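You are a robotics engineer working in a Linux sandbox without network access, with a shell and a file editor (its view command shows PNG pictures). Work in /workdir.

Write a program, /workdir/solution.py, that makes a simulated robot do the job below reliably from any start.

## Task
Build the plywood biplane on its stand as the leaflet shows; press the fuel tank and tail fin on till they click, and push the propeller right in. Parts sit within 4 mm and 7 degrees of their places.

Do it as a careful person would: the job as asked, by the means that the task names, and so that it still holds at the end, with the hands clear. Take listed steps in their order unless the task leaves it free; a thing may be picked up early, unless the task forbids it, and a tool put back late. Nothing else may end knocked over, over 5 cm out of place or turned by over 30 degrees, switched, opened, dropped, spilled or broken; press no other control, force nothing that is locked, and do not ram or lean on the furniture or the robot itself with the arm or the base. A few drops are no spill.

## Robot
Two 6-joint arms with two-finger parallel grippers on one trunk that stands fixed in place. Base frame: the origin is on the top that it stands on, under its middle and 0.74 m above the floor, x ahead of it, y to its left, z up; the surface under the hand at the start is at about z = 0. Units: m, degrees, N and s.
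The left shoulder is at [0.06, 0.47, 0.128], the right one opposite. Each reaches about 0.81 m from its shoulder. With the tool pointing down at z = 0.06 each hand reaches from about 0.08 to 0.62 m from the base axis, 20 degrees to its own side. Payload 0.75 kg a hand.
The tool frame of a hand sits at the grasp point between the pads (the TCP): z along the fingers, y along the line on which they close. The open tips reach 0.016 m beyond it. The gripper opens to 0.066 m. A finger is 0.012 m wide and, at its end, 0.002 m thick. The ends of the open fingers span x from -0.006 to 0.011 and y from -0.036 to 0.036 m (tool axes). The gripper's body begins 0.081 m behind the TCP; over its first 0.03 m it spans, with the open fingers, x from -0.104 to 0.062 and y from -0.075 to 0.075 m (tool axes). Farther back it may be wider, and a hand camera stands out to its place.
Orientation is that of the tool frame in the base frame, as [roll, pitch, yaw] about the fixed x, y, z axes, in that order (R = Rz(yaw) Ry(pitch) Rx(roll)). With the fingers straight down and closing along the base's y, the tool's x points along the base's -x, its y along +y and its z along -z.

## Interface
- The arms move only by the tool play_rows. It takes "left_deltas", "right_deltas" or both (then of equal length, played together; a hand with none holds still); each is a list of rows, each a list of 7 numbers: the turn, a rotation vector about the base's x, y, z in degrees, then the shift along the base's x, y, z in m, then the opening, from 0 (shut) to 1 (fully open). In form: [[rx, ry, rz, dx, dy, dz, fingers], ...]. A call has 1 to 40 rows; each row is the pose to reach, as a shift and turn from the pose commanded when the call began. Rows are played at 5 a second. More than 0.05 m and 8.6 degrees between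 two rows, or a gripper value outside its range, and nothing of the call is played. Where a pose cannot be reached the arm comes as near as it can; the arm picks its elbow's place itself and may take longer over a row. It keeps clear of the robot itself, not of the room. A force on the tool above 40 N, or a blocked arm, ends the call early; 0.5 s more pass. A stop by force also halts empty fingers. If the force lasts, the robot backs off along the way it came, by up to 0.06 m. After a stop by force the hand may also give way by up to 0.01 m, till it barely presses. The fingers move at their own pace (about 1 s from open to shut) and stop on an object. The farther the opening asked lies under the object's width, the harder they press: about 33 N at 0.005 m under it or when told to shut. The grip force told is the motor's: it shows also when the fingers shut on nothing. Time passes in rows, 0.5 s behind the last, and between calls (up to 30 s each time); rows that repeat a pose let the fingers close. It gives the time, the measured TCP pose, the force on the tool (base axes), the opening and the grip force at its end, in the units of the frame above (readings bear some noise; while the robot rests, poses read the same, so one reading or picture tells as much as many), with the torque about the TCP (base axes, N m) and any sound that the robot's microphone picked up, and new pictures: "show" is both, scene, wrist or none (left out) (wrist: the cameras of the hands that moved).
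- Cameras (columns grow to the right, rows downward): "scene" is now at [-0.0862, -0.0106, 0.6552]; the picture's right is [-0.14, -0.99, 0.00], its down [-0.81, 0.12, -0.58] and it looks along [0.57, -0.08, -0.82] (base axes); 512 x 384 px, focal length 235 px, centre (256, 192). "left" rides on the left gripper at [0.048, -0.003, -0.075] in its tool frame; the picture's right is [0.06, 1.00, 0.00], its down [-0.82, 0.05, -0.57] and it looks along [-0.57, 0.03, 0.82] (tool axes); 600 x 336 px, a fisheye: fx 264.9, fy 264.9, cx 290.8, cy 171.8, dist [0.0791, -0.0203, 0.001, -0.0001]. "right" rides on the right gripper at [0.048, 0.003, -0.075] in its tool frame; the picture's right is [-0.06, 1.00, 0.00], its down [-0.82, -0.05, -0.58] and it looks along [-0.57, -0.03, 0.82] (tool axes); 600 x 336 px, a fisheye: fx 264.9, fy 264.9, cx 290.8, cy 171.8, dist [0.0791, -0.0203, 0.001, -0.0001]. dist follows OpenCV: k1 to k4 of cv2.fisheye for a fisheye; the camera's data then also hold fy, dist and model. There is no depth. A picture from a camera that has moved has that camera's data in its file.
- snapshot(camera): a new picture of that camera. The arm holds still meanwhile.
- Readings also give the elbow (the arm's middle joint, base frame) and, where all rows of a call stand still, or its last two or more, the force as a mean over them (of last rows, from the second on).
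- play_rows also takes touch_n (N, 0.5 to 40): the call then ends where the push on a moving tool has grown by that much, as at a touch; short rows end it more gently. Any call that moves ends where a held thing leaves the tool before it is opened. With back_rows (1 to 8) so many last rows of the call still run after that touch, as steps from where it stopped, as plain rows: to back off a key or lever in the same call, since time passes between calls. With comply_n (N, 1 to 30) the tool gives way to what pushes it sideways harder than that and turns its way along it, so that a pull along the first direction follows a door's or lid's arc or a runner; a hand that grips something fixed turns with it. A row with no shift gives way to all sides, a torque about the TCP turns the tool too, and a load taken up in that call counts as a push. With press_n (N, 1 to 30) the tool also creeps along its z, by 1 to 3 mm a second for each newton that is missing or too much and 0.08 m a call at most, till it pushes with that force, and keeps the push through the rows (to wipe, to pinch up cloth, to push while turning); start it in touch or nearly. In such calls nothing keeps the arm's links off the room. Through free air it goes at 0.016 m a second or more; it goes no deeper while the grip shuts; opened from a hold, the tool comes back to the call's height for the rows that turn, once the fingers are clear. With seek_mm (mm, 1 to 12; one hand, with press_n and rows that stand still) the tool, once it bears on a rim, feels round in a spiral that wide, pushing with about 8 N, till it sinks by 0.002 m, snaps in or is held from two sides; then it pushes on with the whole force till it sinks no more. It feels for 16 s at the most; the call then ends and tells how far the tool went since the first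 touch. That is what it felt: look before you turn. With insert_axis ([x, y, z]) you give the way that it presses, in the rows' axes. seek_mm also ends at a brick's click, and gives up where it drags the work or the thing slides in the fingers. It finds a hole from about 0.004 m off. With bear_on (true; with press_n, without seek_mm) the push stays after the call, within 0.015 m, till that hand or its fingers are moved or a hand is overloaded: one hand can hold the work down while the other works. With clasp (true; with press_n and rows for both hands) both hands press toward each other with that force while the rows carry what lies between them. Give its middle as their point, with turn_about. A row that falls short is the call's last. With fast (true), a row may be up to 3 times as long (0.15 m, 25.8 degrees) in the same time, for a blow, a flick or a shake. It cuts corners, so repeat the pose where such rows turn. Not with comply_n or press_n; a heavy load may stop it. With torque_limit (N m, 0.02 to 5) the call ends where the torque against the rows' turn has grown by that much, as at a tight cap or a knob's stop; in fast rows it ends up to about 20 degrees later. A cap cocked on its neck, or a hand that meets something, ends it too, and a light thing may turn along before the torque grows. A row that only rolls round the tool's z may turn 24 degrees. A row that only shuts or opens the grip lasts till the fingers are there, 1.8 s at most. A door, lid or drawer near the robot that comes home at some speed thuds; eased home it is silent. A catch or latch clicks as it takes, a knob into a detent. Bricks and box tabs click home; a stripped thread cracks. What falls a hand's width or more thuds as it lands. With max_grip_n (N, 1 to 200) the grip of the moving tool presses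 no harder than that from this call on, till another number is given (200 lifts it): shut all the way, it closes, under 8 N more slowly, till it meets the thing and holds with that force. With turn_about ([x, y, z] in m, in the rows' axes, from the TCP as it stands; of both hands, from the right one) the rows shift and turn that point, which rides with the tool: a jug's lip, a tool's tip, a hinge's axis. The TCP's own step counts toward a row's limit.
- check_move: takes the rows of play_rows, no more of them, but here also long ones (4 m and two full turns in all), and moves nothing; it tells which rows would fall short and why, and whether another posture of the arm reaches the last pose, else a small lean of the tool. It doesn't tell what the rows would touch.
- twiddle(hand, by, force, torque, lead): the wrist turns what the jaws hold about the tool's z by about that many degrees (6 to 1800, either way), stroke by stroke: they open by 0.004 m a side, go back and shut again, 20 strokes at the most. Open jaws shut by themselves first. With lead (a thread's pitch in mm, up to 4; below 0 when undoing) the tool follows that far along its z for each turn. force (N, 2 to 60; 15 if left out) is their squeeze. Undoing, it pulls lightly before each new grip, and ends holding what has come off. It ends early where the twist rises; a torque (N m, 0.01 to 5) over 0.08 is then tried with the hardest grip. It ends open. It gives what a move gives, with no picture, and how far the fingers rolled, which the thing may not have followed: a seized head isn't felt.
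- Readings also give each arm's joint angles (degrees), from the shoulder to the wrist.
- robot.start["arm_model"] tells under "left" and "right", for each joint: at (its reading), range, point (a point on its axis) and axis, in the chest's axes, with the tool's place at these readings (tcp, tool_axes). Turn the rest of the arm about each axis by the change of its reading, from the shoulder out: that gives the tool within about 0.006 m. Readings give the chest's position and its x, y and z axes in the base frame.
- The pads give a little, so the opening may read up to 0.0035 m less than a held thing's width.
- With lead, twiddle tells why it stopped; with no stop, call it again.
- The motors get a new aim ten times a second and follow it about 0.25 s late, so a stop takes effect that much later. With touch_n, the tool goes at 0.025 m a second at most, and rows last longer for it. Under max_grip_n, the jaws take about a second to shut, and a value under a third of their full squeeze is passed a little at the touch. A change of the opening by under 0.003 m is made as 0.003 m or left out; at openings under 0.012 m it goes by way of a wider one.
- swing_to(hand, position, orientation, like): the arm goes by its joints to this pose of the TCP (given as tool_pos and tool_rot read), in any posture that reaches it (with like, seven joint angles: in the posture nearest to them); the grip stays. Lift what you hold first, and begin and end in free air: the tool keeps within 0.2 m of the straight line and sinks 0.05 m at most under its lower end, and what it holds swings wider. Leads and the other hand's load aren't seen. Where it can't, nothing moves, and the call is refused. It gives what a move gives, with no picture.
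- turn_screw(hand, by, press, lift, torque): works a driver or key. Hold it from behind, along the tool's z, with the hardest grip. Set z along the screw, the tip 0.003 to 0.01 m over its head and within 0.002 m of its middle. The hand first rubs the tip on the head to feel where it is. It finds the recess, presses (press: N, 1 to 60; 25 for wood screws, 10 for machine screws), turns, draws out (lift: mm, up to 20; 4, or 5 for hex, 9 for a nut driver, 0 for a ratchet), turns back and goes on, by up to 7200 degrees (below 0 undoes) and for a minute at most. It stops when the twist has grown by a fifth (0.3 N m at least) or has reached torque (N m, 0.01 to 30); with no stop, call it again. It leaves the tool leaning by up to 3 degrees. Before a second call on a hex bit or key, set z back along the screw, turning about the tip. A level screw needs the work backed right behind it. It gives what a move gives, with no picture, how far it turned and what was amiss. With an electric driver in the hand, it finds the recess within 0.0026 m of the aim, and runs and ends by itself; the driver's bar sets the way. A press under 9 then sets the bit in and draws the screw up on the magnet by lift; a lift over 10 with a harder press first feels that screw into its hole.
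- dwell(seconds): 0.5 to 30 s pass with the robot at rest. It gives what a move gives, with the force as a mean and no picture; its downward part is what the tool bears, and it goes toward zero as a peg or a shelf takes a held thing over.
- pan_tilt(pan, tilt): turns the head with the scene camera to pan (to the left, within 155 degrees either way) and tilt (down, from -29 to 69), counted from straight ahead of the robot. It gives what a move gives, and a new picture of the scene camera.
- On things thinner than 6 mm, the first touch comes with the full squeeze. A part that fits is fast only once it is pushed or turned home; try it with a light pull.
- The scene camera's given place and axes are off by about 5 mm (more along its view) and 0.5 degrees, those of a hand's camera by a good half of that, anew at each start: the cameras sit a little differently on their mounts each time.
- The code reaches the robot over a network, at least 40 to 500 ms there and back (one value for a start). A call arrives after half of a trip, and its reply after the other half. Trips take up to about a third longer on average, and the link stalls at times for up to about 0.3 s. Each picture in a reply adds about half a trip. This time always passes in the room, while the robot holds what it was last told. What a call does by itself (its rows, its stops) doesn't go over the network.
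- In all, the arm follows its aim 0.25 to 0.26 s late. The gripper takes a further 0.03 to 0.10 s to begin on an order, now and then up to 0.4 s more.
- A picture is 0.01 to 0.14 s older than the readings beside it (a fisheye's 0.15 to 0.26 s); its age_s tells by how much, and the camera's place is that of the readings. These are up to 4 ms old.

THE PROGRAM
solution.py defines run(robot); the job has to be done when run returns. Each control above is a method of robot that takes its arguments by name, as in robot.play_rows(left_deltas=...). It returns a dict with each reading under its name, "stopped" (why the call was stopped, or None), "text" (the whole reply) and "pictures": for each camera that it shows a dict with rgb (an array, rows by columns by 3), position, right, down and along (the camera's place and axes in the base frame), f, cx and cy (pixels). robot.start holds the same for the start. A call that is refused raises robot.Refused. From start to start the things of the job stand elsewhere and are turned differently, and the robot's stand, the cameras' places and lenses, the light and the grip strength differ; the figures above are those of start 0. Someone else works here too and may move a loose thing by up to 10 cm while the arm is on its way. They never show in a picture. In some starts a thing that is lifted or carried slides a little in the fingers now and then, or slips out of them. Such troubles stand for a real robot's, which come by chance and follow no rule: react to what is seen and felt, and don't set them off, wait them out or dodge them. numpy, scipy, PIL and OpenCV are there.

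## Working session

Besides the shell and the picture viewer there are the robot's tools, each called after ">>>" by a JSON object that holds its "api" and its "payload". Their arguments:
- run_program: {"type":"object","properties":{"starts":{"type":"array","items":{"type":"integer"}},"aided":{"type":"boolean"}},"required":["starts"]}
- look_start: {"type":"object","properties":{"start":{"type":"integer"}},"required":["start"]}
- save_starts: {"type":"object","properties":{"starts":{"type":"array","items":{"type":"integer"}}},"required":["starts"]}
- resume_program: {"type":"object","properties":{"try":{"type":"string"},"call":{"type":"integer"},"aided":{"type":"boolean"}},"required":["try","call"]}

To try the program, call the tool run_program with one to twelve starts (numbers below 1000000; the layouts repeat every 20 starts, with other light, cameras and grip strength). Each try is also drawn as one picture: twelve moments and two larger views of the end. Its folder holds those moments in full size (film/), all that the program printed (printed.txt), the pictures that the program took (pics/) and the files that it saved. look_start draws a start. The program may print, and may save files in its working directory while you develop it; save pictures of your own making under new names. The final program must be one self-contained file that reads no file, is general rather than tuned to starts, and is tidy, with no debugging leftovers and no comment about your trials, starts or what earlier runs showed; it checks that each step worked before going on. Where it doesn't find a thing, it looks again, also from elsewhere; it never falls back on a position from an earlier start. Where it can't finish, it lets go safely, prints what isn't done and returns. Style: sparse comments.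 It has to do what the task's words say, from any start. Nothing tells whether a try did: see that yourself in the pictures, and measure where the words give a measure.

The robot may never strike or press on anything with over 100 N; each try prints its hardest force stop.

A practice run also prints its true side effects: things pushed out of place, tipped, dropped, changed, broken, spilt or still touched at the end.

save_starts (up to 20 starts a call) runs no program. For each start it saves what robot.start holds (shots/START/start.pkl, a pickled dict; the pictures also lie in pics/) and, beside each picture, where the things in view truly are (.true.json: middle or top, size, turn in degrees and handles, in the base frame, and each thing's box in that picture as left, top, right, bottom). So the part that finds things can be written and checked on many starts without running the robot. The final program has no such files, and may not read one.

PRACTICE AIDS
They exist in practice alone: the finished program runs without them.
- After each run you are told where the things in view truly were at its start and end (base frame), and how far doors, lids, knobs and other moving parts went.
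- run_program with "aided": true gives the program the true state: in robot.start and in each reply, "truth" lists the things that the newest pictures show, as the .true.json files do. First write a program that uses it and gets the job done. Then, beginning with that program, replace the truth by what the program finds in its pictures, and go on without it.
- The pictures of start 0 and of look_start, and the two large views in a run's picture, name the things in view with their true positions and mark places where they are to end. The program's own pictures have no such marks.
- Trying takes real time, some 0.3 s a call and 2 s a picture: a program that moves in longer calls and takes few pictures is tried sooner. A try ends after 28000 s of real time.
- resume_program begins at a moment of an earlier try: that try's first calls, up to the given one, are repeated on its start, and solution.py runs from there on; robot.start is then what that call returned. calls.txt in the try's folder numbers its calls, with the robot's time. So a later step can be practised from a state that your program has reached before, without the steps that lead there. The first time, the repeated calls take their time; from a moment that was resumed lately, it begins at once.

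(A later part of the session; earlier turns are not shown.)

```bash
cd /workdir; ls; wc -l src/*.py; cat src/a_kin.py src/b_geo.py
```

```text
lib
pics
runs
shots
solution.py
src
start0
tmp
  135 src/a_kin.py
  161 src/b_geo.py
   78 src/c_parts.py
  343 src/d_world.py
   52 src/e_arm.py
  203 src/f_rig.py
  221 src/g_plan.py
  363 src/h_find.py
  359 src/i_job.py
 1915 total
"""Builds the plywood biplane on its stand.

The edges of known shapes are fitted to the pictures; one filter holds the poses of all things and the
errors of the arms. Grips, hand-overs and paths are planned on that model.
"""
import functools
import itertools

import cv2
import numpy as np
from scipy.spatial import ConvexHull
from scipy.spatial.transform import Rotation

MM, DEG = 1e-3, np.pi / 180
X, Y, Z = np.eye(3)
norm = np.linalg.norm


class Trouble(Exception):
    pass


# ---------------------------------------------------------------- poses and arm kinematics

def rx(a):
    c, s = np.cos(a), np.sin(a)
    return np.array([[1, 0, 0], [0, c, -s], [0, s, c]])


def ry(a):
    c, s = np.cos(a), np.sin(a)
    return np.array([[c, 0, s], [0, 1, 0], [-s, 0, c]])


def rz(a):
    c, s = np.cos(a), np.sin(a)
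    return np.array([[c, -s, 0], [s, c, 0], [0, 0, 1]])


def turn(w):
    return Rotation.from_rotvec(w).as_matrix()


def rotvec(R):
    return Rotation.from_matrix(R).as_rotvec()


def skew(v):
    return np.array([[0, -v[2], v[1]], [v[2], 0, -v[0]], [-v[1], v[0], 0]])


def unit(v):
    return v / (norm(v) + 1e-12)


def pose(R=None, p=(0, 0, 0)):
    T = np.eye(4)
    T[:3, 3] = p
    if R is not None:
        T[:3, :3] = R
    return T


def inv(T):
    return pose(T[:3, :3].T, -T[:3, 3] @ T[:3, :3])


def apply(T, p):
    return p @ T[:3, :3].T + T[:3, 3]


def shifted(T, d):
    return pose(T[:3, :3], T[:3, 3] + d)


def nudged(T, x):
    return pose(turn(x[3:]) @ T[:3, :3], T[:3, 3] + x[:3])


def between(A, B):
    """The shift and turn that lead from A to B."""
    return np.r_[B[:3, 3] - A[:3, 3], rotvec(B[:3, :3] @ A[:3, :3].T)]


def about(p):
    """Takes a small shift and turn about p to the same motion about the origin."""
    A = np.eye(6)
    A[:3, 3:] = skew(p)
    return A


def spread(shift, angle):
    """A covariance from standard deviations in mm and degrees."""
    return np.diag(np.r_[np.ones(3) * shift * MM, np.ones(3) * angle * DEG] ** 2)


SHOULDER = {'left': np.array([.06, .47, .128]), 'right': np.array([.06, -.47, .128])}
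UPPER_ARM, FOREARM, WRIST_TO_TCP = np.array([.05955, 0, .3]), .3, .1998
LOWEST, HIGHEST = np.array([-130, -75, 21, -165, 10, -165]) * DEG, np.array([130, 66, 160, 165, 120, 165]) * DEG
DOWN = np.diag([-1., 1, -1])


def chain(side, q):
    """The tool's pose, and a point on each joint's axis with its direction."""
    s = SHOULDER[side]
    R0 = rz(q[0])
    elbow = s + R0 @ ry(q[1]) @ UPPER_ARM
    R2 = R0 @ ry(q[1] + q[2])
    wrist = elbow + R2[:, 2] * FOREARM
    R4 = R2 @ rz(q[3]) @ ry(q[4])
    T = pose(R4 @ rz(q[5]), wrist + R4[:, 2] * WRIST_TO_TCP)
    return T, np.array([s, s, elbow, wrist, wrist, wrist]), np.array([Z, R0[:, 1], R0[:, 1], R2[:, 2], R4[:, 1], R4[:, 2]])


def fk(side, q):
    return chain(side, q)[0]


def ik(side, T):
    """Joint angles for a pose; beyond its reach the arm is stretched."""
    d = T[:3, 3] - T[:3, 2] * WRIST_TO_TCP - SHOULDER[side]
    upper, offset = norm(UPPER_ARM), np.arctan2(UPPER_ARM[0], UPPER_ARM[2])
    bend = np.arccos(min(max((d @ d - upper ** 2 - FOREARM ** 2) / (2 * upper * FOREARM), -1), 1))
    q0 = np.arctan2(d[1], d[0])
    q1 = np.arctan2(np.hypot(d[0], d[1]), d[2]) - np.arctan2(FOREARM * np.sin(bend), upper + FOREARM * np.cos(bend)) - offset
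    M = (rz(q0) @ ry(q1 + bend + offset)).T @ T[:3, :3]
    return np.array([q0, q1, bend + offset, np.arctan2(M[1, 2], M[0, 2]),
                     np.arctan2(np.hypot(M[0, 2], M[1, 2]), M[2, 2]), np.arctan2(M[2, 1], -M[2, 0])])


def gravity_torques(side, q):
    T, points, axes = chain(side, q)
    masses = [(1, .9, points[1] * .25 + points[2] * .75), (2, .7, points[2] * .4 + points[3] * .6),
              (5, .8, points[3] + T[:3, 2] * .09 - T[:3, 0] * .01)]
    return sum((np.cross(c - points, -9.81 * m * Z) * axes).sum(1) * (np.arange(6) <= j) for j, m, c in masses)
from a_kin import *
# ---------------------------------------------------------------- shapes

# name: colour when lit from above beside the mat's, and the range of its shades
COLOURS = {'mat': ((109, 135, 112), .45, 1.35), 'edge': ((128, 86, 56), .3, 1.6), 'ply': ((208, 182, 138), .33, 1.5),
           'grey': ((165, 157, 150), .5, 1.45), 'green': ((112, 175, 104), .35, 1.4), 'yellow': ((212, 159, 48), .55, 1.5),
           'red': ((159, 53, 42), .4, 1.5), 'white': ((232, 224, 212), .42, 1.5), 'blue': ((74, 118, 172), .25, 1.5),
           'dark': ((66, 61, 58), .15, 1.6), 'brass': ((150, 112, 45), .3, 1.8)}
MATERIALS = list(COLOURS)
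MAT, DARK, GREY, WHITE = map(MATERIALS.index, ('mat', 'dark', 'grey', 'white'))


class Prism:
    """An outline with holes (in mm), drawn out along an axis. Quiet ones only hide and block."""

    def __init__(self, axis, lo, hi, rings, cap, side='edge', quiet=False):
        self.order = {'x': [1, 2, 0], 'y': [0, 2, 1], 'z': [0, 1, 2]}[axis]
        self.back, self.quiet, self.rings = np.argsort(self.order), quiet, []
        for k, ring in enumerate(rings):
            p = np.array(ring, float) * MM
            area = np.sum(p[:, 0] * np.roll(p[:, 1], -1) - p[:, 1] * np.roll(p[:, 0], -1))
            self.rings.append(p if (area > 0) == (k == 0) else p[::-1])
        self.a = np.vstack(self.rings)
        self.e = np.vstack([np.roll(p, -1, 0) - p for p in self.rings])
        self.n = np.c_[self.e[:, ::-1] * [1, -1] / norm(self.e, axis=1)[:, None], np.zeros(len(self.e))]
        self.span = np.array([[*self.a.min(0), lo * MM], [*self.a.max(0), hi * MM]])
        self.box = self.span[:, self.back]
        self.normals = np.vstack([self.n, -Z, Z])[:, self.back]
        self.materials = np.array([MATERIALS.index(m) for m in [side] * len(self.n) + [cap] * 2])

    def inside(self, p):
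        y = p[:, 1:2] - self.a[:, 1]
        crossed = (y >= 0) != (y >= self.e[:, 1])
        return (crossed & (p[:, :1] < self.a[:, 0] + y * self.e[:, 0] / (self.e[:, 1] + 1e-15))).sum(1) % 2 == 1

    def hit(self, o, d):
        """Distance and face for rays from o along d."""
        o, d = o[self.order], d[:, self.order] + 1e-12
        near, far = np.sort((self.span[:, 2:] - o[2]) / d[:, 2], axis=0)
        w = self.a - o[:2]
        facing = d[:, :1] * self.e[:, 1] - d[:, 1:2] * self.e[:, 0] + 1e-18
        t = (w[:, 0] * self.e[:, 1] - w[:, 1] * self.e[:, 0]) / facing
        u = (w[:, 0] * d[:, 1:2] - w[:, 1] * d[:, :1]) / facing
        t[(facing > 0) | (u < 0) | (u > 1) | (t < np.maximum(near, 0)[:, None]) | (t > far[:, None])] = np.inf
        cap = (near > 0) & self.inside(o[:2] + d[:, :2] * near[:, None])
        return np.where(cap, near, t.min(1)), np.where(cap, len(self.n) + (d[:, 2] < 0), t.argmin(1))

    def distance(self, p):
        p = p[:, self.order]
        w = p[:, None, :2] - self.a
        u = np.clip((w * self.e).sum(2) / (self.e ** 2).sum(1), 0, 1)
        flat = np.sqrt(((w - u[..., None] * self.e) ** 2).sum(2).min(1)) * np.where(self.inside(p), -1, 1)
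        along = np.maximum(self.span[0, 2] - p[:, 2], p[:, 2] - self.span[1, 2])
        return np.hypot(np.maximum(flat, 0), np.maximum(along, 0)) + np.minimum(np.maximum(flat, along), 0)

    def edges(self):
        """Rows of start, end and the normals of the two faces that meet there."""
        rows, k, (lo, hi) = [], 0, self.span[:, 2]
        for ring in self.rings:
            n = self.n[k:k + len(ring)]
            k += len(ring)
            for i, (p, q) in enumerate(zip(ring, np.roll(ring, -1, 0))):
                rows += [[[*p, lo], [*q, lo], n[i], -Z], [[*p, hi], [*q, hi], n[i], Z], [[*p, lo], [*p, hi], n[i], n[i - 1]]]
        return np.array(rows)[:, :, self.back]


class Hull:
    """The convex body round some points (in mm)."""

    def __init__(self, points, material, quiet=True):
        self.hull, self.quiet = ConvexHull(np.array(points, float) * MM), quiet
        planes = np.unique(self.hull.equations.round(7), axis=0)
        self.normals, self.offsets = planes[:, :3], planes[:, 3]
        self.materials = np.full(len(planes), MATERIALS.index(material))
        self.box = np.array([self.hull.min_bound, self.hull.max_bound])

    def hit(self, o, d):
        facing = d @ self.normals.T + 1e-15
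        t = -(self.normals @ o + self.offsets) / facing
        enter, leave = np.where(facing < 0, t, -np.inf), np.where(facing > 0, t, np.inf).min(1)
        near = enter.max(1)
        return np.where((near > 0) & (near < leave), near, np.inf), enter.argmax(1)

    def distance(self, p):
        return (p @ self.normals.T + self.offsets).max(1)

    def edges(self):
        h, n = self.hull, self.hull.equations[:, :3]
        return np.array([[*h.points[np.delete(h.simplices[i], k)], n[i], n[j]]
                         for i, row in enumerate(h.neighbors) for k, j in enumerate(row) if i < j and n[i] @ n[j] < .9999])


def along_edges(lines, step):
    length = norm(lines[:, 1] - lines[:, 0], axis=1)
    count = np.maximum(np.round(length / step), 1).astype(int)
    which = np.repeat(np.arange(len(count)), count)
    u = np.concatenate([(np.arange(c) + .5) / c for c in count])[:, None]
    return which, lines[which, 0] * (1 - u) + lines[which, 1] * u, (length / count)[which]


class Shape:
    def __init__(self, *pieces, step=4 * MM):
        self.pieces = pieces
        self.boxes = np.array([p.box for p in pieces])
        self.lo, self.hi = self.boxes[:, 0].min(0), self.boxes[:, 1].max(0)
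        self.mid, self.radius = (self.lo + self.hi) / 2, norm(self.hi - self.lo) / 2
        self.materials, self.area = np.unique(np.concatenate([p.materials for p in pieces])), np.prod(np.sort(self.hi - self.lo)[1:])
        lines = np.vstack([p.edges() for p in pieces])
        self.corners = np.unique(lines[:, :2].reshape(-1, 3), axis=0)
        self.skin = np.vstack([self.corners, along_edges(lines[norm(lines[:, 1] - lines[:, 0], axis=1) > step * 1.2], step)[1]])
        shown = np.concatenate([np.full(len(p.edges()), not p.quiet) for p in pieces])
        self.lines = lines[shown] if shown.any() else lines[:1]
        self.line, self.p, self.gap = along_edges(self.lines, 1.2 * MM)
        a, b, self.n1, self.n2 = self.lines[self.line].transpose(1, 0, 2)
        self.t = (b - a) / norm(b - a, axis=1)[:, None]
        self.crease = (self.n1 * self.n2).sum(1) < .75

    def nearest(self, p, limit):
        """The least distance of the points, if it is under the limit."""
        p = p[((p > self.lo - limit) & (p < self.hi + limit)).all(1)]
        for piece in self.pieces if len(p) else ():
            near = p[((p > piece.box[0] - max(limit, 0)) & (p < piece.box[1] + max(limit, 0))).all(1)]
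            if len(near):
                limit = min(limit, piece.distance(near).min())
        return limit


def gap(first, second, limit):
    """The least distance between two lists of (shape, pose), if it is under the limit."""
    for a, A in first:
        centre = apply(A, a.mid)
        for b, B in second:
            local = (centre - B[:3, 3]) @ B[:3, :3]
            if norm(np.maximum(np.maximum(b.lo - local, local - b.hi), 0)) < a.radius + limit:
                M = inv(B) @ A
                limit = a.nearest(apply(inv(M), b.skin), b.nearest(apply(M, a.skin), limit))
    return limit


def cast(bodies, o, d, floor=True):
    """First hits of rays on (shape, pose) pairs or the table: distance, body, face, material, normal."""
    t = np.where((d[:, 2] < -1e-3) & floor, -o[2] / np.minimum(d[:, 2], -1e-3), 9.)
    body, face, material = np.full(len(d), -1), np.zeros(len(d), int), np.full(len(d), MAT)
    normal = np.tile(Z, (len(d), 1))
    for i, (shape, T) in enumerate(bodies):
        c = apply(T, shape.mid) - o
        some = np.flatnonzero(c @ c - np.maximum(d @ c, 0) ** 2 < shape.radius ** 2)
        if not len(some):
            continue
        start, way = (o - T[:3, 3]) @ T[:3, :3], d[some] @ T[:3, :3]
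        over = np.ascontiguousarray(1 / (way.T + 1e-12))
        for j, piece in enumerate(shape.pieces):
            t0, t1 = (piece.box - start)[..., None] * over
            k = np.flatnonzero(np.maximum(np.minimum(t0, t1).max(0), 0) < np.minimum(np.maximum(t0, t1).min(0), t[some]) + 1e-9)
            if len(k):
                far, f = piece.hit(start, way[k])
                first = far < t[some[k]]
                k, f = some[k[first]], f[first]
                t[k], body[k], face[k] = far[first], i, (i + 1) * 10000 + j * 100 + f
                material[k], normal[k] = piece.materials[f], piece.normals[f] @ T[:3, :3].T
    return t, body, face, material, normal
```

```bash
cd /workdir; cat src/c_parts.py src/d_world.py
```

```text
from b_geo import *
# ---------------------------------------------------------------- the kit (mm; x along the span, y to the tail, z up)

def rect(w, h, x=0, y=0):
    return [(x - w / 2, y - h / 2), (x + w / 2, y - h / 2), (x + w / 2, y + h / 2), (x - w / 2, y + h / 2)]


def rounded(w, h, r, y=0, steps=3):
    return [(sx * (w / 2 - r) + r * np.cos(a), y + sy * (h / 2 - r) + r * np.sin(a))
            for k, (sx, sy) in enumerate([(1, 1), (-1, 1), (-1, -1), (1, -1)]) for a in (k + np.arange(steps + 1) / steps) * np.pi / 2]


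def disc(r, steps, y):
    return [(r * np.cos(a), y + r * np.sin(a)) for a in np.arange(steps) * 2 * np.pi / steps]


def mirrored(half):
    return half + [(-x, y) for x, y in half[::-1] if x]


def tab(a, b, top):
    return [(a, top - 1.25), (a + 1.25, top), (b - 1.25, top), (b, top - 1.25)]


def block(x, y, z, material='dark'):
    return Hull([(a, b, c) for a in x for b in y for c in z], material)


def wing(span, chord, corner, colour):
    slots = [rect(SLOT, 20), rect(SLOT, 26, 78), rect(SLOT, 26, -78)]
    return Shape(Prism('z', 0, 6, [rounded(span, chord, corner), *slots], colour))


def finger(sign):
    blade = [(x, sign * y, z) for x, y, z in [(-.9, 0, 16), (8.9, 0, 16), (8.9, 2, 16), (-.9, 2, 16),
                                              (-19.6, 5.2, -37), (20.8, 5.2, -37), (20.8, 20.4, -37), (-19.6, 20.4, -37)]]
    knuckle = [(x, sign * y, z) for x, z in [(-19, -37), (22, -37), (29, -43), (30, -52), (25, -60), (22, -82), (-22, -82), (-26, -58)] for y in (5.5, 24)]
    shape = Shape(Hull(blade, 'dark', quiet=False), Hull(knuckle, 'dark'))
    shape.crease[:] = False
    return shape


SLOT = 6.3
BLADE = [(0, 0), (5, 1.35), (8.3, 4), (22, 2), (38, 5), (42, 10), (38, 15), (22, 18), (8.3, 16), (5, 18.65), (0, 20)]
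SHAPES = {
    'stand': Shape(Prism('z', 1.8, 20, [rounded(124, 184, 14), rect(24.2, SLOT, 0, -26)], 'green'),
                   Prism('x', -6, 6, [[(60, 20), (82, 20), (77, 82), (65, 82)]], 'green')),
    'wing board': Shape(Prism('z', 0, 16, [rounded(260, 200, 6)], 'grey')),
    'fuselage board': Shape(Prism('z', 0, 16, [rounded(250, 190, 6), rect(24, 6, -66, -48), rect(6, 26, 16.5, -46), rect(6, 26, 54.5, -46)], 'grey'),
                            Prism('x', 76, 90, [[(-40, 16), (-20, 16), (-20, 50), (-26, 50), (-26, 40), (-34, 40), (-34, 50), (-40, 50)]], 'ply', quiet=True),
                            block((93, 105), (-36, -24), (16, 33), 'ply'), block((-54, -34), (49, 55), (16, 29), 'ply'),
                            block((45, 61), (44, 60), (16, 33), 'ply')),
    'leaflet': Shape(Prism('x', -210, 210, [[(-96, 0), (96, 0), (70, 265), (60, 265)]], 'white', 'white'), step=15 * MM),
    'undercarriage': Shape(
        Prism('y', -3, 3, [mirrored([(12, 0), (12, 12), (17, 12), (17, 23), (38, 23), (38, 33), (13.4, 46)]), [(-15.4, 31), (15.4, 31), (0, 40.3)]], 'ply'),
        Prism('z', 46, 52, [rounded(30, 36, 3.2, steps=2)], 'ply'),
        Prism('x', -3, 3, [[(-10, 52), *tab(-10, 10, 71), (10, 52)]], 'ply'),
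        *[Prism('x', x, x + 6, [disc(15, 20, 28)], 'dark', 'dark') for x in (38, -44)],
        *[Prism('x', x, x + 2, [disc(5, 8, 28)], 'red', quiet=True) for x in (44, -46)]),
    'lower wing': wing(204, 42, 17, 'yellow'),
    'upper wing': wing(240, 48, 20.5, 'red'),
    'fuselage': Shape(
        Prism('x', -9.25, 9.25, [[(-83.5, 28.7), (-72.8, 34.7), (-2.9, 34.7), (1.1, 25.7), (17.1, 25.7), (21.1, 32.7), (49.2, 25.7), (83.2, 25.7),
                                  (83.2, 16), (58, 16), (1.5, 0), (-61.5, 0), (-74.8, 2), (-83.5, 9.8)]], 'red'),
        Prism('x', -3, 3, [[(-50.5, 34.7), (-45, 51.9), (-38.9, 51.9), *tab(-38.9, -18.9, 70), (-18.9, 51.9), (-12.8, 51.9), (-7.2, 34.7)]], 'ply'),
        Prism('x', -3, 3, [[(60.1, 25.7), *tab(60.1, 76.1, 43.7), (76.1, 25.7)]], 'ply')),
    'strut': Shape(Prism('x', -3, 3, [mirrored([(11.8, 0), (13, 1.2), (13, 6), (18, 6), (18, 16.5), (6, 32), (18, 47.5), (18, 58), (13, 58), (13, 62.8), (11.8, 64)]),
                                      [(-10, 51.8), (10, 51.8), (0, 37)], [(-10, 12.2), (10, 12.2), (0, 27)]], 'ply')),
    'tailplane': Shape(Prism('z', 0, 6, [mirrored([(9.2, -17), (40, -1), (44, 7), (40, 17)]), rect(SLOT, 16)], 'yellow')),
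    'tank': Shape(Prism('z', 0, 12.8, [rounded(20, 36, 6.5), rect(SLOT, 20)], 'blue', 'blue')),
    'fin': Shape(Prism('z', 0, 12.9, [rounded(16, 28, 3, -1.2, 2), rect(SLOT, 16, 0, -1.2)], 'white', 'white'),
                 Prism('x', -3, 3, [[(-13.9, 12.9), (1.9, 41), (10.9, 42.8), (15.8, 35.8), (12.7, 12.9)]], 'white', 'white')),
    'propeller': Shape(Prism('y', -11.5, -5.5, [mirrored(BLADE)], 'edge'), Prism('y', -5.5, 17, [disc(3, 12, 10)], 'brass', 'brass'),
                       Hull([(x, y, z) for r, y in ((8, -11.5), (7, -14), (3, -17.5)) for x, z in disc(r, 10, 10)], 'red')),
}
FINGERS, PAD = (finger(1), finger(-1)), np.array([4, 0, 12]) * MM
PALM = Shape(block((-26, 26), (-76, 76), (-112, -81)), block((-30, 30), (-30, 30), (-200, -112)),
             block((-105, -26), (-26, 26), (-135, -72)), block((26, 63), (-14, 14), (-95, -76)), step=8 * MM)
from c_parts import *
# ---------------------------------------------------------------- pictures

def tones(rgb):
    v = np.log(rgb + 8.)
    return np.stack([v[..., 0] - v[..., 1], v[..., 2] - v[..., 1], v.mean(-1)], -1)


LEVELS = tones(np.stack(np.meshgrid(*[((np.arange(40) + .5) / 2.5) ** 2] * 3, indexing='ij'), -1).reshape(-1, 3)).astype(np.float32)


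def colour_table(mat):
    """How unlike each colour is to each material, in a light that gives the mat this colour."""
    table = []
    for colour, darkest, brightest in COLOURS.values():
        shades = np.outer(np.geomspace(darkest, brightest, 9), np.array(colour) * mat / COLOURS['mat'][0])
        glare = np.maximum(shades.max(1, keepdims=True) - 230, 0) * .45 + shades.mean(1, keepdims=True) * .1
        cost = np.inf
        for t in tones(np.minimum(np.vstack([shades, shades + glare]), 255)).astype(np.float32):
            chroma = .045 + .085 * np.hypot(t[0], t[1]) + 2 * np.exp(-t[2])
            bleached = 7 * max(1 - abs(t[0] / tones(mat)[0]) / .7, 0) * (not table)
            cost = np.minimum(cost, (LEVELS - t) ** 2 @ np.float32([chroma ** -2, chroma ** -2, .16 ** -2]) + bleached)
        table.append(cost / 2)
    return np.array(table).T


class Picture:
    def __init__(self, data, camera):
        self.camera, self.lens = camera, data.get('dist')
        self.f, self.c = data['f'], np.array([data['cx'], data['cy']]) - .5
        self.image = cv2.GaussianBlur(np.asarray(data['rgb'], np.float32), (0, 0), .7)
        self.size = np.array(self.image.shape[1::-1])
        some = self.image[::3, ::3].reshape(-1, 3)
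        tone, centre = tones(some), tones(camera.mat)
        for width in (.15, .09, .07):
            mat = (norm(tone[:, :2] - centre[:2], axis=1) < width) & (tone[:, 0] < -.08) & (tone[:, 2] > 4)
            centre = np.median(tone[mat], 0) if mat.any() else centre
        mat = np.percentile(some[mat], 60, axis=0) if mat.sum() > 800 else camera.mat
        if camera.table is None or abs(np.log(mat / camera.mat)).max() > .12:
            camera.mat, camera.table = mat, colour_table(mat)
        self.table = camera.table

    def bend(self, a):
        return a * np.polyval([*self.lens[::-1], 1], a * a)

    def project(self, p):
        if self.lens is None:
            return p[..., :2] / np.maximum(p[..., 2:], 1e-3) * self.f + self.c
        r = np.hypot(p[..., 0], p[..., 1]) + 1e-12
        return p[..., :2] * (self.f * self.bend(np.minimum(np.arctan2(r, p[..., 2]), 1.7)) / r)[..., None] + self.c

    def rays(self, uv):
        v = (uv - self.c) / self.f
        r, angles = norm(v, axis=-1) + 1e-12, np.linspace(0, 1.7, 400)
        a = np.arctan(r) if self.lens is None else np.interp(r, self.bend(angles), angles)
        return np.concatenate([v * (np.sin(a) / r)[..., None], np.cos(a)[..., None]], -1)

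    def within(self, uv, rim=4):
        inside = ((uv > rim) & (uv < self.size - 1 - rim)).all(-1)
        return inside if self.lens is None else inside & (norm(uv - self.c, axis=-1) < 285)

    def sample(self, uv):
        flat = uv.reshape(len(uv), -1, 2).astype(np.float32)
        return cv2.remap(self.image, flat[..., 0], flat[..., 1], cv2.INTER_LINEAR, borderMode=cv2.BORDER_REPLICATE).reshape(*uv.shape[:-1], 3)

    @staticmethod
    def index(rgb):
        return (np.sqrt(rgb) * 2.5).astype(int) @ [1600, 40, 1]


class Outline:
    """Points on the edges of a thing that the camera should see, and the edges that the picture has near them."""

    def __init__(self, picture, view, own, others, centre, spacing=4.):
        bodies, eye, rows = own + others, view[:3, 3], []
        for i, (s, T) in enumerate(own):
            v = (eye - T[:3, 3]) @ T[:3, :3] - s.p
            first, second = (v * s.n1).sum(1) > 0, (v * s.n2).sum(1) > 0
            k = np.flatnonzero((first != second) | (first & s.crease))
            M = inv(view) @ T
            p = apply(M, s.p[k])
            uv, depth = picture.project(p), norm(p, axis=1)
            t = (picture.project(p + 1e-4 * s.t[k] @ M[:3, :3].T) - uv) * 1e4
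            scale = norm(t, axis=1) + 1e-9
            run = np.floor(np.cumsum(scale * s.gap[k]) / spacing)
            m = picture.within(uv) & (p[:, 2] > .005) & (np.diff(run, prepend=0) > 0) & (scale * depth > .25 * picture.f)
            rows.append((p[m], uv[m], (t / scale[:, None])[m], depth[m], s.line[k[m]] + 1000 * i))
        p, uv, t, depth, line = (np.concatenate(c) for c in zip(*rows))
        n = t[:, ::-1] * [1, -1]
        probes = picture.rays(uv[:, None] + n[:, None] * np.array([-2.6, -.15, .15, 2.6])[:, None]).reshape(-1, 3)
        far, body, face, material, normal = (a.reshape(len(p), 4, *a.shape[1:]) for a in cast(bodies, eye, probes @ view[:3, :3].T))
        mine = (body >= 0) & (body < len(own))

        def alike(a, b):
            return (material[:, a] == material[:, b]) & ((normal[:, a] * normal[:, b]).sum(1) > .75)

        m = (far[:, 1:3].min(1) > depth - .8 * MM) & mine[:, 1:3].any(1) & ~alike(1, 2) & ~alike(0, 3)
        m &= ~((material == DARK) & ~mine & (far < depth[:, None])).any(1)
        self.picture, self.count = picture, m.sum()
        self.uv, self.n, self.t, self.depth, self.line = uv[m], n[m], t[m], depth[m], line[m]
        self.material, self.up, self.mine = material[m][:, ::3], normal[m][:, ::3, 2], mine[m][:, ::3]
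        self.clean = (alike(0, 1) & alike(2, 3))[m]
        self.plain = (self.material[:, 0] != self.material[:, 1]) | (abs(self.up[:, 0] - self.up[:, 1]) > .5)
        slope = np.stack([((picture.project(p[m] + 1e-5 * a) - self.uv) * self.n).sum(1) * 1e5 for a in view[:3, :3]], 1)
        self.slope = np.c_[slope, np.cross(apply(view, p[m]) - centre, slope)]

    def search(self, reach):
        s = np.arange(-reach - 2.5, reach + 2.6, .5)
        uv = self.uv[:, None, None] + self.n[:, None, None] * s[:, None, None] + self.t[:, None, None] * np.array([-1.2, 0, 1.2])[:, None]
        rgb = self.picture.sample(uv).mean(2)
        step = rgb[:, 6:-2] - rgb[:, 2:-6]
        size = norm(step, axis=2)
        contrast = size / np.sqrt(rgb[:, 4:-4].mean(2) + 20)
        index, floor = Picture.index(rgb), np.where(self.mine, .1, .4)
        worth = contrast ** 2 / (contrast ** 2 + 1.)
        for side, cut in enumerate((slice(0, -8), slice(8, None))):
            unlike = self.picture.table[index[:, cut], self.material[:, side, None]]
            worth = worth * (floor[:, side, None] + (1 - floor[:, side, None]) / (1 + (unlike / 4) ** 2))
        light = np.log(np.array([np.mean(c[0]) for c in COLOURS.values()])[self.material] * (.55 + .45 * np.maximum(self.up, 0))) @ [-1, 1]
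        worth = np.where(step.sum(2) * light[:, None] < -.4 * abs(step.sum(2)), worth * .3, worth)
        a, b, c = size[:, :-2], size[:, 1:-1], size[:, 2:]
        worth = np.where((b >= a) & (b > c), worth[:, 1:-1], 0)
        place = s[5:-5] + .25 * np.clip((a - c) / np.minimum(a - 2 * b + c, -1e-6), -1, 1)
        best = np.argsort(-worth, axis=1)[:, :2 + int(reach / 6)]
        self.worth, self.place = np.take_along_axis(worth, best, 1), np.take_along_axis(place, best, 1)
        crowd = np.bincount(self.line)[self.line]
        self.weight = np.where(self.clean, 1, .2) / (.3 ** 2 + crowd * (.15 ** 2 + (.07 * MM * self.picture.f / self.depth) ** 2))
        self.vote = np.where(self.clean, 1, .4) * np.where(self.plain, 1, .3)

    def pull(self, motions, radius):
        """For each trial motion and point: how well it finds an edge, and where."""
        w = self.worth * np.exp(-.5 * ((self.place - (motions @ self.slope.T)[..., None]) / radius) ** 2)
        return w.sum(-1), (w * self.place).sum(-1) / (w.sum(-1) + 1e-9)

    def equations(self, motions, radius):
        found, place = self.pull(motions, radius)
        w = found / (found + .15) * (self.weight if radius < 1.5 else self.vote * min(1, 60 / self.count) / radius ** 2)
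        weighted = w[:, None] * self.slope.T
        return weighted @ self.slope, (weighted @ place[..., None])[..., 0]

    def support(self, motions, radius=1.):
        found = self.pull(motions, radius)[0]
        return np.minimum(found / .5, 1) @ self.vote / self.vote.sum()


class Fit:
    """The pose near the expected one at which a thing's edges lie best on the picture's."""

    def __init__(self, picture, own, others, centre, cov):
        view, stiff = picture.camera.pose(), np.linalg.inv(cov)
        noise = np.random.default_rng(0).normal(size=(150, 6)) @ np.linalg.cholesky(cov).T
        self.motion, self.support, self.score, self.count, self.information = np.zeros(6), 0, 0, 0, np.zeros((6, 6))
        for narrowing in (1, .3, .08, .02):
            M = nudged(pose(p=centre), self.motion) @ pose(p=-centre)
            edges = Outline(picture, view, [(s, M @ T) for s, T in own], others, centre + self.motion[:3])
            if edges.count < 12:
                self.support = self.score = self.count = 0
                return
            sigma = narrowing * np.sqrt(((edges.slope @ cov) * edges.slope).sum(1).mean())
            edges.search(np.clip(round(3 * sigma), 3, 45))
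            trials = np.vstack([np.zeros(6), noise[:int(min(150, 6 * sigma ** 2))] * narrowing * 1.2])
            for radius in [*np.geomspace(max(sigma / 2.5, 1.6), 1.6, 2 + int(min(sigma / 2, 4))), 1.1, .9]:
                H, b = edges.equations(trials, radius)
                trials = np.linalg.solve(H + stiff, (b - stiff @ self.motion)[..., None])[..., 0]
                total = trials + self.motion
                score = edges.support(trials, radius) - .15 / min(edges.count, 60) * ((total @ stiff) * total).sum(1)
                keep = np.argsort(-score)[:max(4, len(trials) // 2)]
                trials, H, score = trials[keep], H[keep], score[keep]
            self.motion, self.information, self.count = self.motion + trials[0], H[0], edges.count
            self.support, self.score = edges.support(trials[:1])[0], score[0]
            if abs(edges.slope @ trials[0]).max() < 2.5:
                return


# ---------------------------------------------------------------- what is known of the room

class Thing:
    """Something with an uncertain pose on its parent."""

    def __init__(self, world, name, T, cov, parent=None):
        self.world, self.name, self.T, self.parent = world, name, T, parent
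        self.shape, self.at = SHAPES.get(name), world.add(self, cov)
        self.fit, self.seen, self.found = None, False, True

    def pose(self):
        return self.T if self.parent is None else self.parent.pose() @ self.T

    def centre(self):
        return apply(self.pose(), self.shape.mid)

    def bodies(self):
        return [(self.shape, self.pose())] if self.shape and self.known() else []

    def known(self):
        return self.found and (self.parent is None or self.parent.known())

    def on(self, other):
        return self.parent is not None and (self.parent is other or self.parent.on(other))

    def marks(self, camera):
        """The bodies whose edges this camera is to follow."""
        return self.bodies() if self.name != 'leaflet' else []

    def frame(self):
        return about(self.pose()[:3, 3]) @ np.kron(np.eye(2), np.eye(3) if self.parent is None else self.parent.pose()[:3, :3])

    def jacobian(self):
        J = np.zeros((6, len(self.world.cov))) if self.parent is None else self.parent.jacobian()
        J[:, self.at] += self.frame()
        return J

    def correct(self, x):
        self.T = nudged(self.T, x)

    def loosen(self, cov, frame=None):
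        """Adds uncertainty that is given in the axes of a frame and about its origin."""
        frame = self.pose() if frame is None else frame
        A = np.linalg.solve(self.frame(), about(frame[:3, 3]) @ np.kron(np.eye(2), frame[:3, :3]))
        self.world.cov[self.at, self.at] += A @ cov @ A.T

    def doubt(self):
        """How it may have moved unnoticed: a covariance and its frame."""
        if self.parent is None:
            loose = self.shape.radius < .1 or self.name.endswith('wing')
            return spread(np.array([3, 3, 1 if loose else .01]), np.array([2, 2, 4] if loose else [.02, .02, 1.5])), pose(p=self.pose()[:3, 3])
        if self.parent.shape is None:
            return spread(np.array([1.5, .5, 1.5]), np.array([1.5, 4, 1.5])), self.parent.pose() @ pose(p=PAD)
        return spread(1.5, 2), self.pose()

    def reset(self, T, cov, parent=None):
        self.T, self.parent, P = T, parent, self.world.cov
        P[self.at], P[:, self.at] = 0, 0
        P[self.at, self.at] = cov

    def relax(self, T, cov, keep):
        """Forgets part of what is known of how it lies within its play round T."""
        self.T, P = nudged(T, keep * between(T, self.T)), self.world.cov
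        P[self.at] *= keep
        P[:, self.at] *= keep
        P[self.at, self.at] += (1 - keep ** 2) * cov

    def attach(self, parent, relabel=np.eye(4)):
        T, J, F = self.pose() @ relabel, self.jacobian(), np.eye(len(self.world.cov))
        self.T, self.parent = T if parent is None else inv(parent.pose()) @ T, parent
        F[self.at] = np.linalg.solve(self.frame(), J if parent is None else J - parent.jacobian())
        self.world.cov = F @ self.world.cov @ F.T


class Camera(Thing):
    mat, table = np.array(COLOURS['mat'][0], float), None

    @staticmethod
    def stated(data):
        U, _, V = np.linalg.svd(np.array([data['right'], data['down'], data['along']], float).T)
        return pose(U @ V, data['position'])


class World:
    def __init__(self):
        self.things, self.cov, self.mat = [], np.zeros((0, 0)), np.array([[-.02, -.62], [.67, .56]])

    def add(self, thing, cov):
        n = len(self.cov)
        self.cov = np.pad(self.cov, (0, len(cov)))
        self.cov[n:, n:] = cov
        self.things.append(thing)
        return slice(n, n + len(cov))

    def bodies(self, *without):
        return [b for t in self.things if t not in without for b in t.bodies()]

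    def correct(self, x):
        for thing in self.things:
            thing.correct(x[thing.at])

    def relation(self, thing, other, point):
        """How the errors move one thing against another, about a point."""
        return about(-point) @ (thing.jacobian() - other.jacobian())

    def constrain(self, G, error, cov):
        gain = self.cov @ G.T @ np.linalg.inv(G @ self.cov @ G.T + cov)
        self.correct(gain @ error)
        self.cov = self.cov - gain @ G @ self.cov

    def observe(self, picture, focus=()):
        """Fits the things in view one by one, the surest first, and then all together."""
        camera, queue, seen = picture.camera, [], []
        for thing in self.things:
            thing.fit, thing.seen = None, False
            own = thing.marks(camera)
            if own:
                p = np.vstack([apply(inv(camera.pose()) @ T, s.skin[::3]) for s, T in own])
                uv = picture.project(p)
                uv = uv[picture.within(uv, -15) & (p[:, 2] > 0)]
                extent = np.ptp(uv, axis=0).mean() if len(uv) > 4 else 0
                if extent > (8 if thing in focus else 28):
                    queue.append((thing is not camera.parent, thing in focus and thing.shape.radius < .08, -extent, len(queue), thing))
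        before, moved = self.cov.copy(), np.zeros(len(self.cov))

        def parts(thing):
            own = thing.marks(camera)
            centre = np.mean([apply(T, s.mid) for s, T in own], 0)
            return own, self.bodies(thing), centre, self.relation(thing, camera, centre)

        for *_, thing in sorted(queue):
            own, others, centre, G = parts(thing)
            S = G @ self.cov @ G.T + spread(.03, .02)
            fit = Fit(picture, own, others, centre, S)
            for scale, enough in ((1, .93), (9, .65)) if thing in focus else ():
                if fit.support > enough:
                    break
                calm, (cov, frame) = self.cov.copy(), thing.doubt()
                thing.loosen(cov * scale, frame)
                wider = G @ self.cov @ G.T + spread(.03, .02)
                second = Fit(picture, own, others, centre, wider)
                if second.score > max(fit.score + .05, .5) and second.count > .6 * fit.count:
                    fit, S, before = second, wider, before + self.cov - calm
                else:
                    self.cov = calm
            thing.fit, thing.seen = fit, fit.support > (.45 if thing in focus else .55)
            if thing.seen:
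                gain = self.cov @ G.T @ np.linalg.inv(S)
                self.correct(gain @ fit.motion)
                moved += gain @ fit.motion
                self.cov = self.cov - gain @ (S - np.linalg.inv(np.linalg.inv(S) + fit.information / 3)) @ gain.T
                seen.append(thing)
        rows = []
        for thing in seen:
            own, others, centre, G = parts(thing)
            edges = Outline(picture, camera.pose(), own, others, centre, 3.)
            if edges.count > 10:
                edges.search(3)
                rows.append((edges, G))
        x, gain = np.zeros(len(before)), np.eye(len(before))
        for radius in (1.2, 1., .8, .8):
            H, b = np.zeros_like(before), np.zeros_like(x)
            for edges, G in rows:
                Hk, bk = edges.equations((G @ x)[None], radius)
                H, b = H + G.T @ Hk[0] @ G, b + G.T @ bk[0]
            gain = np.linalg.inv(np.eye(len(x)) + before @ H)
            x = gain @ (before @ b - moved)
        self.correct(x)
        self.cov = (gain @ before + before @ gain.T) / 2
```

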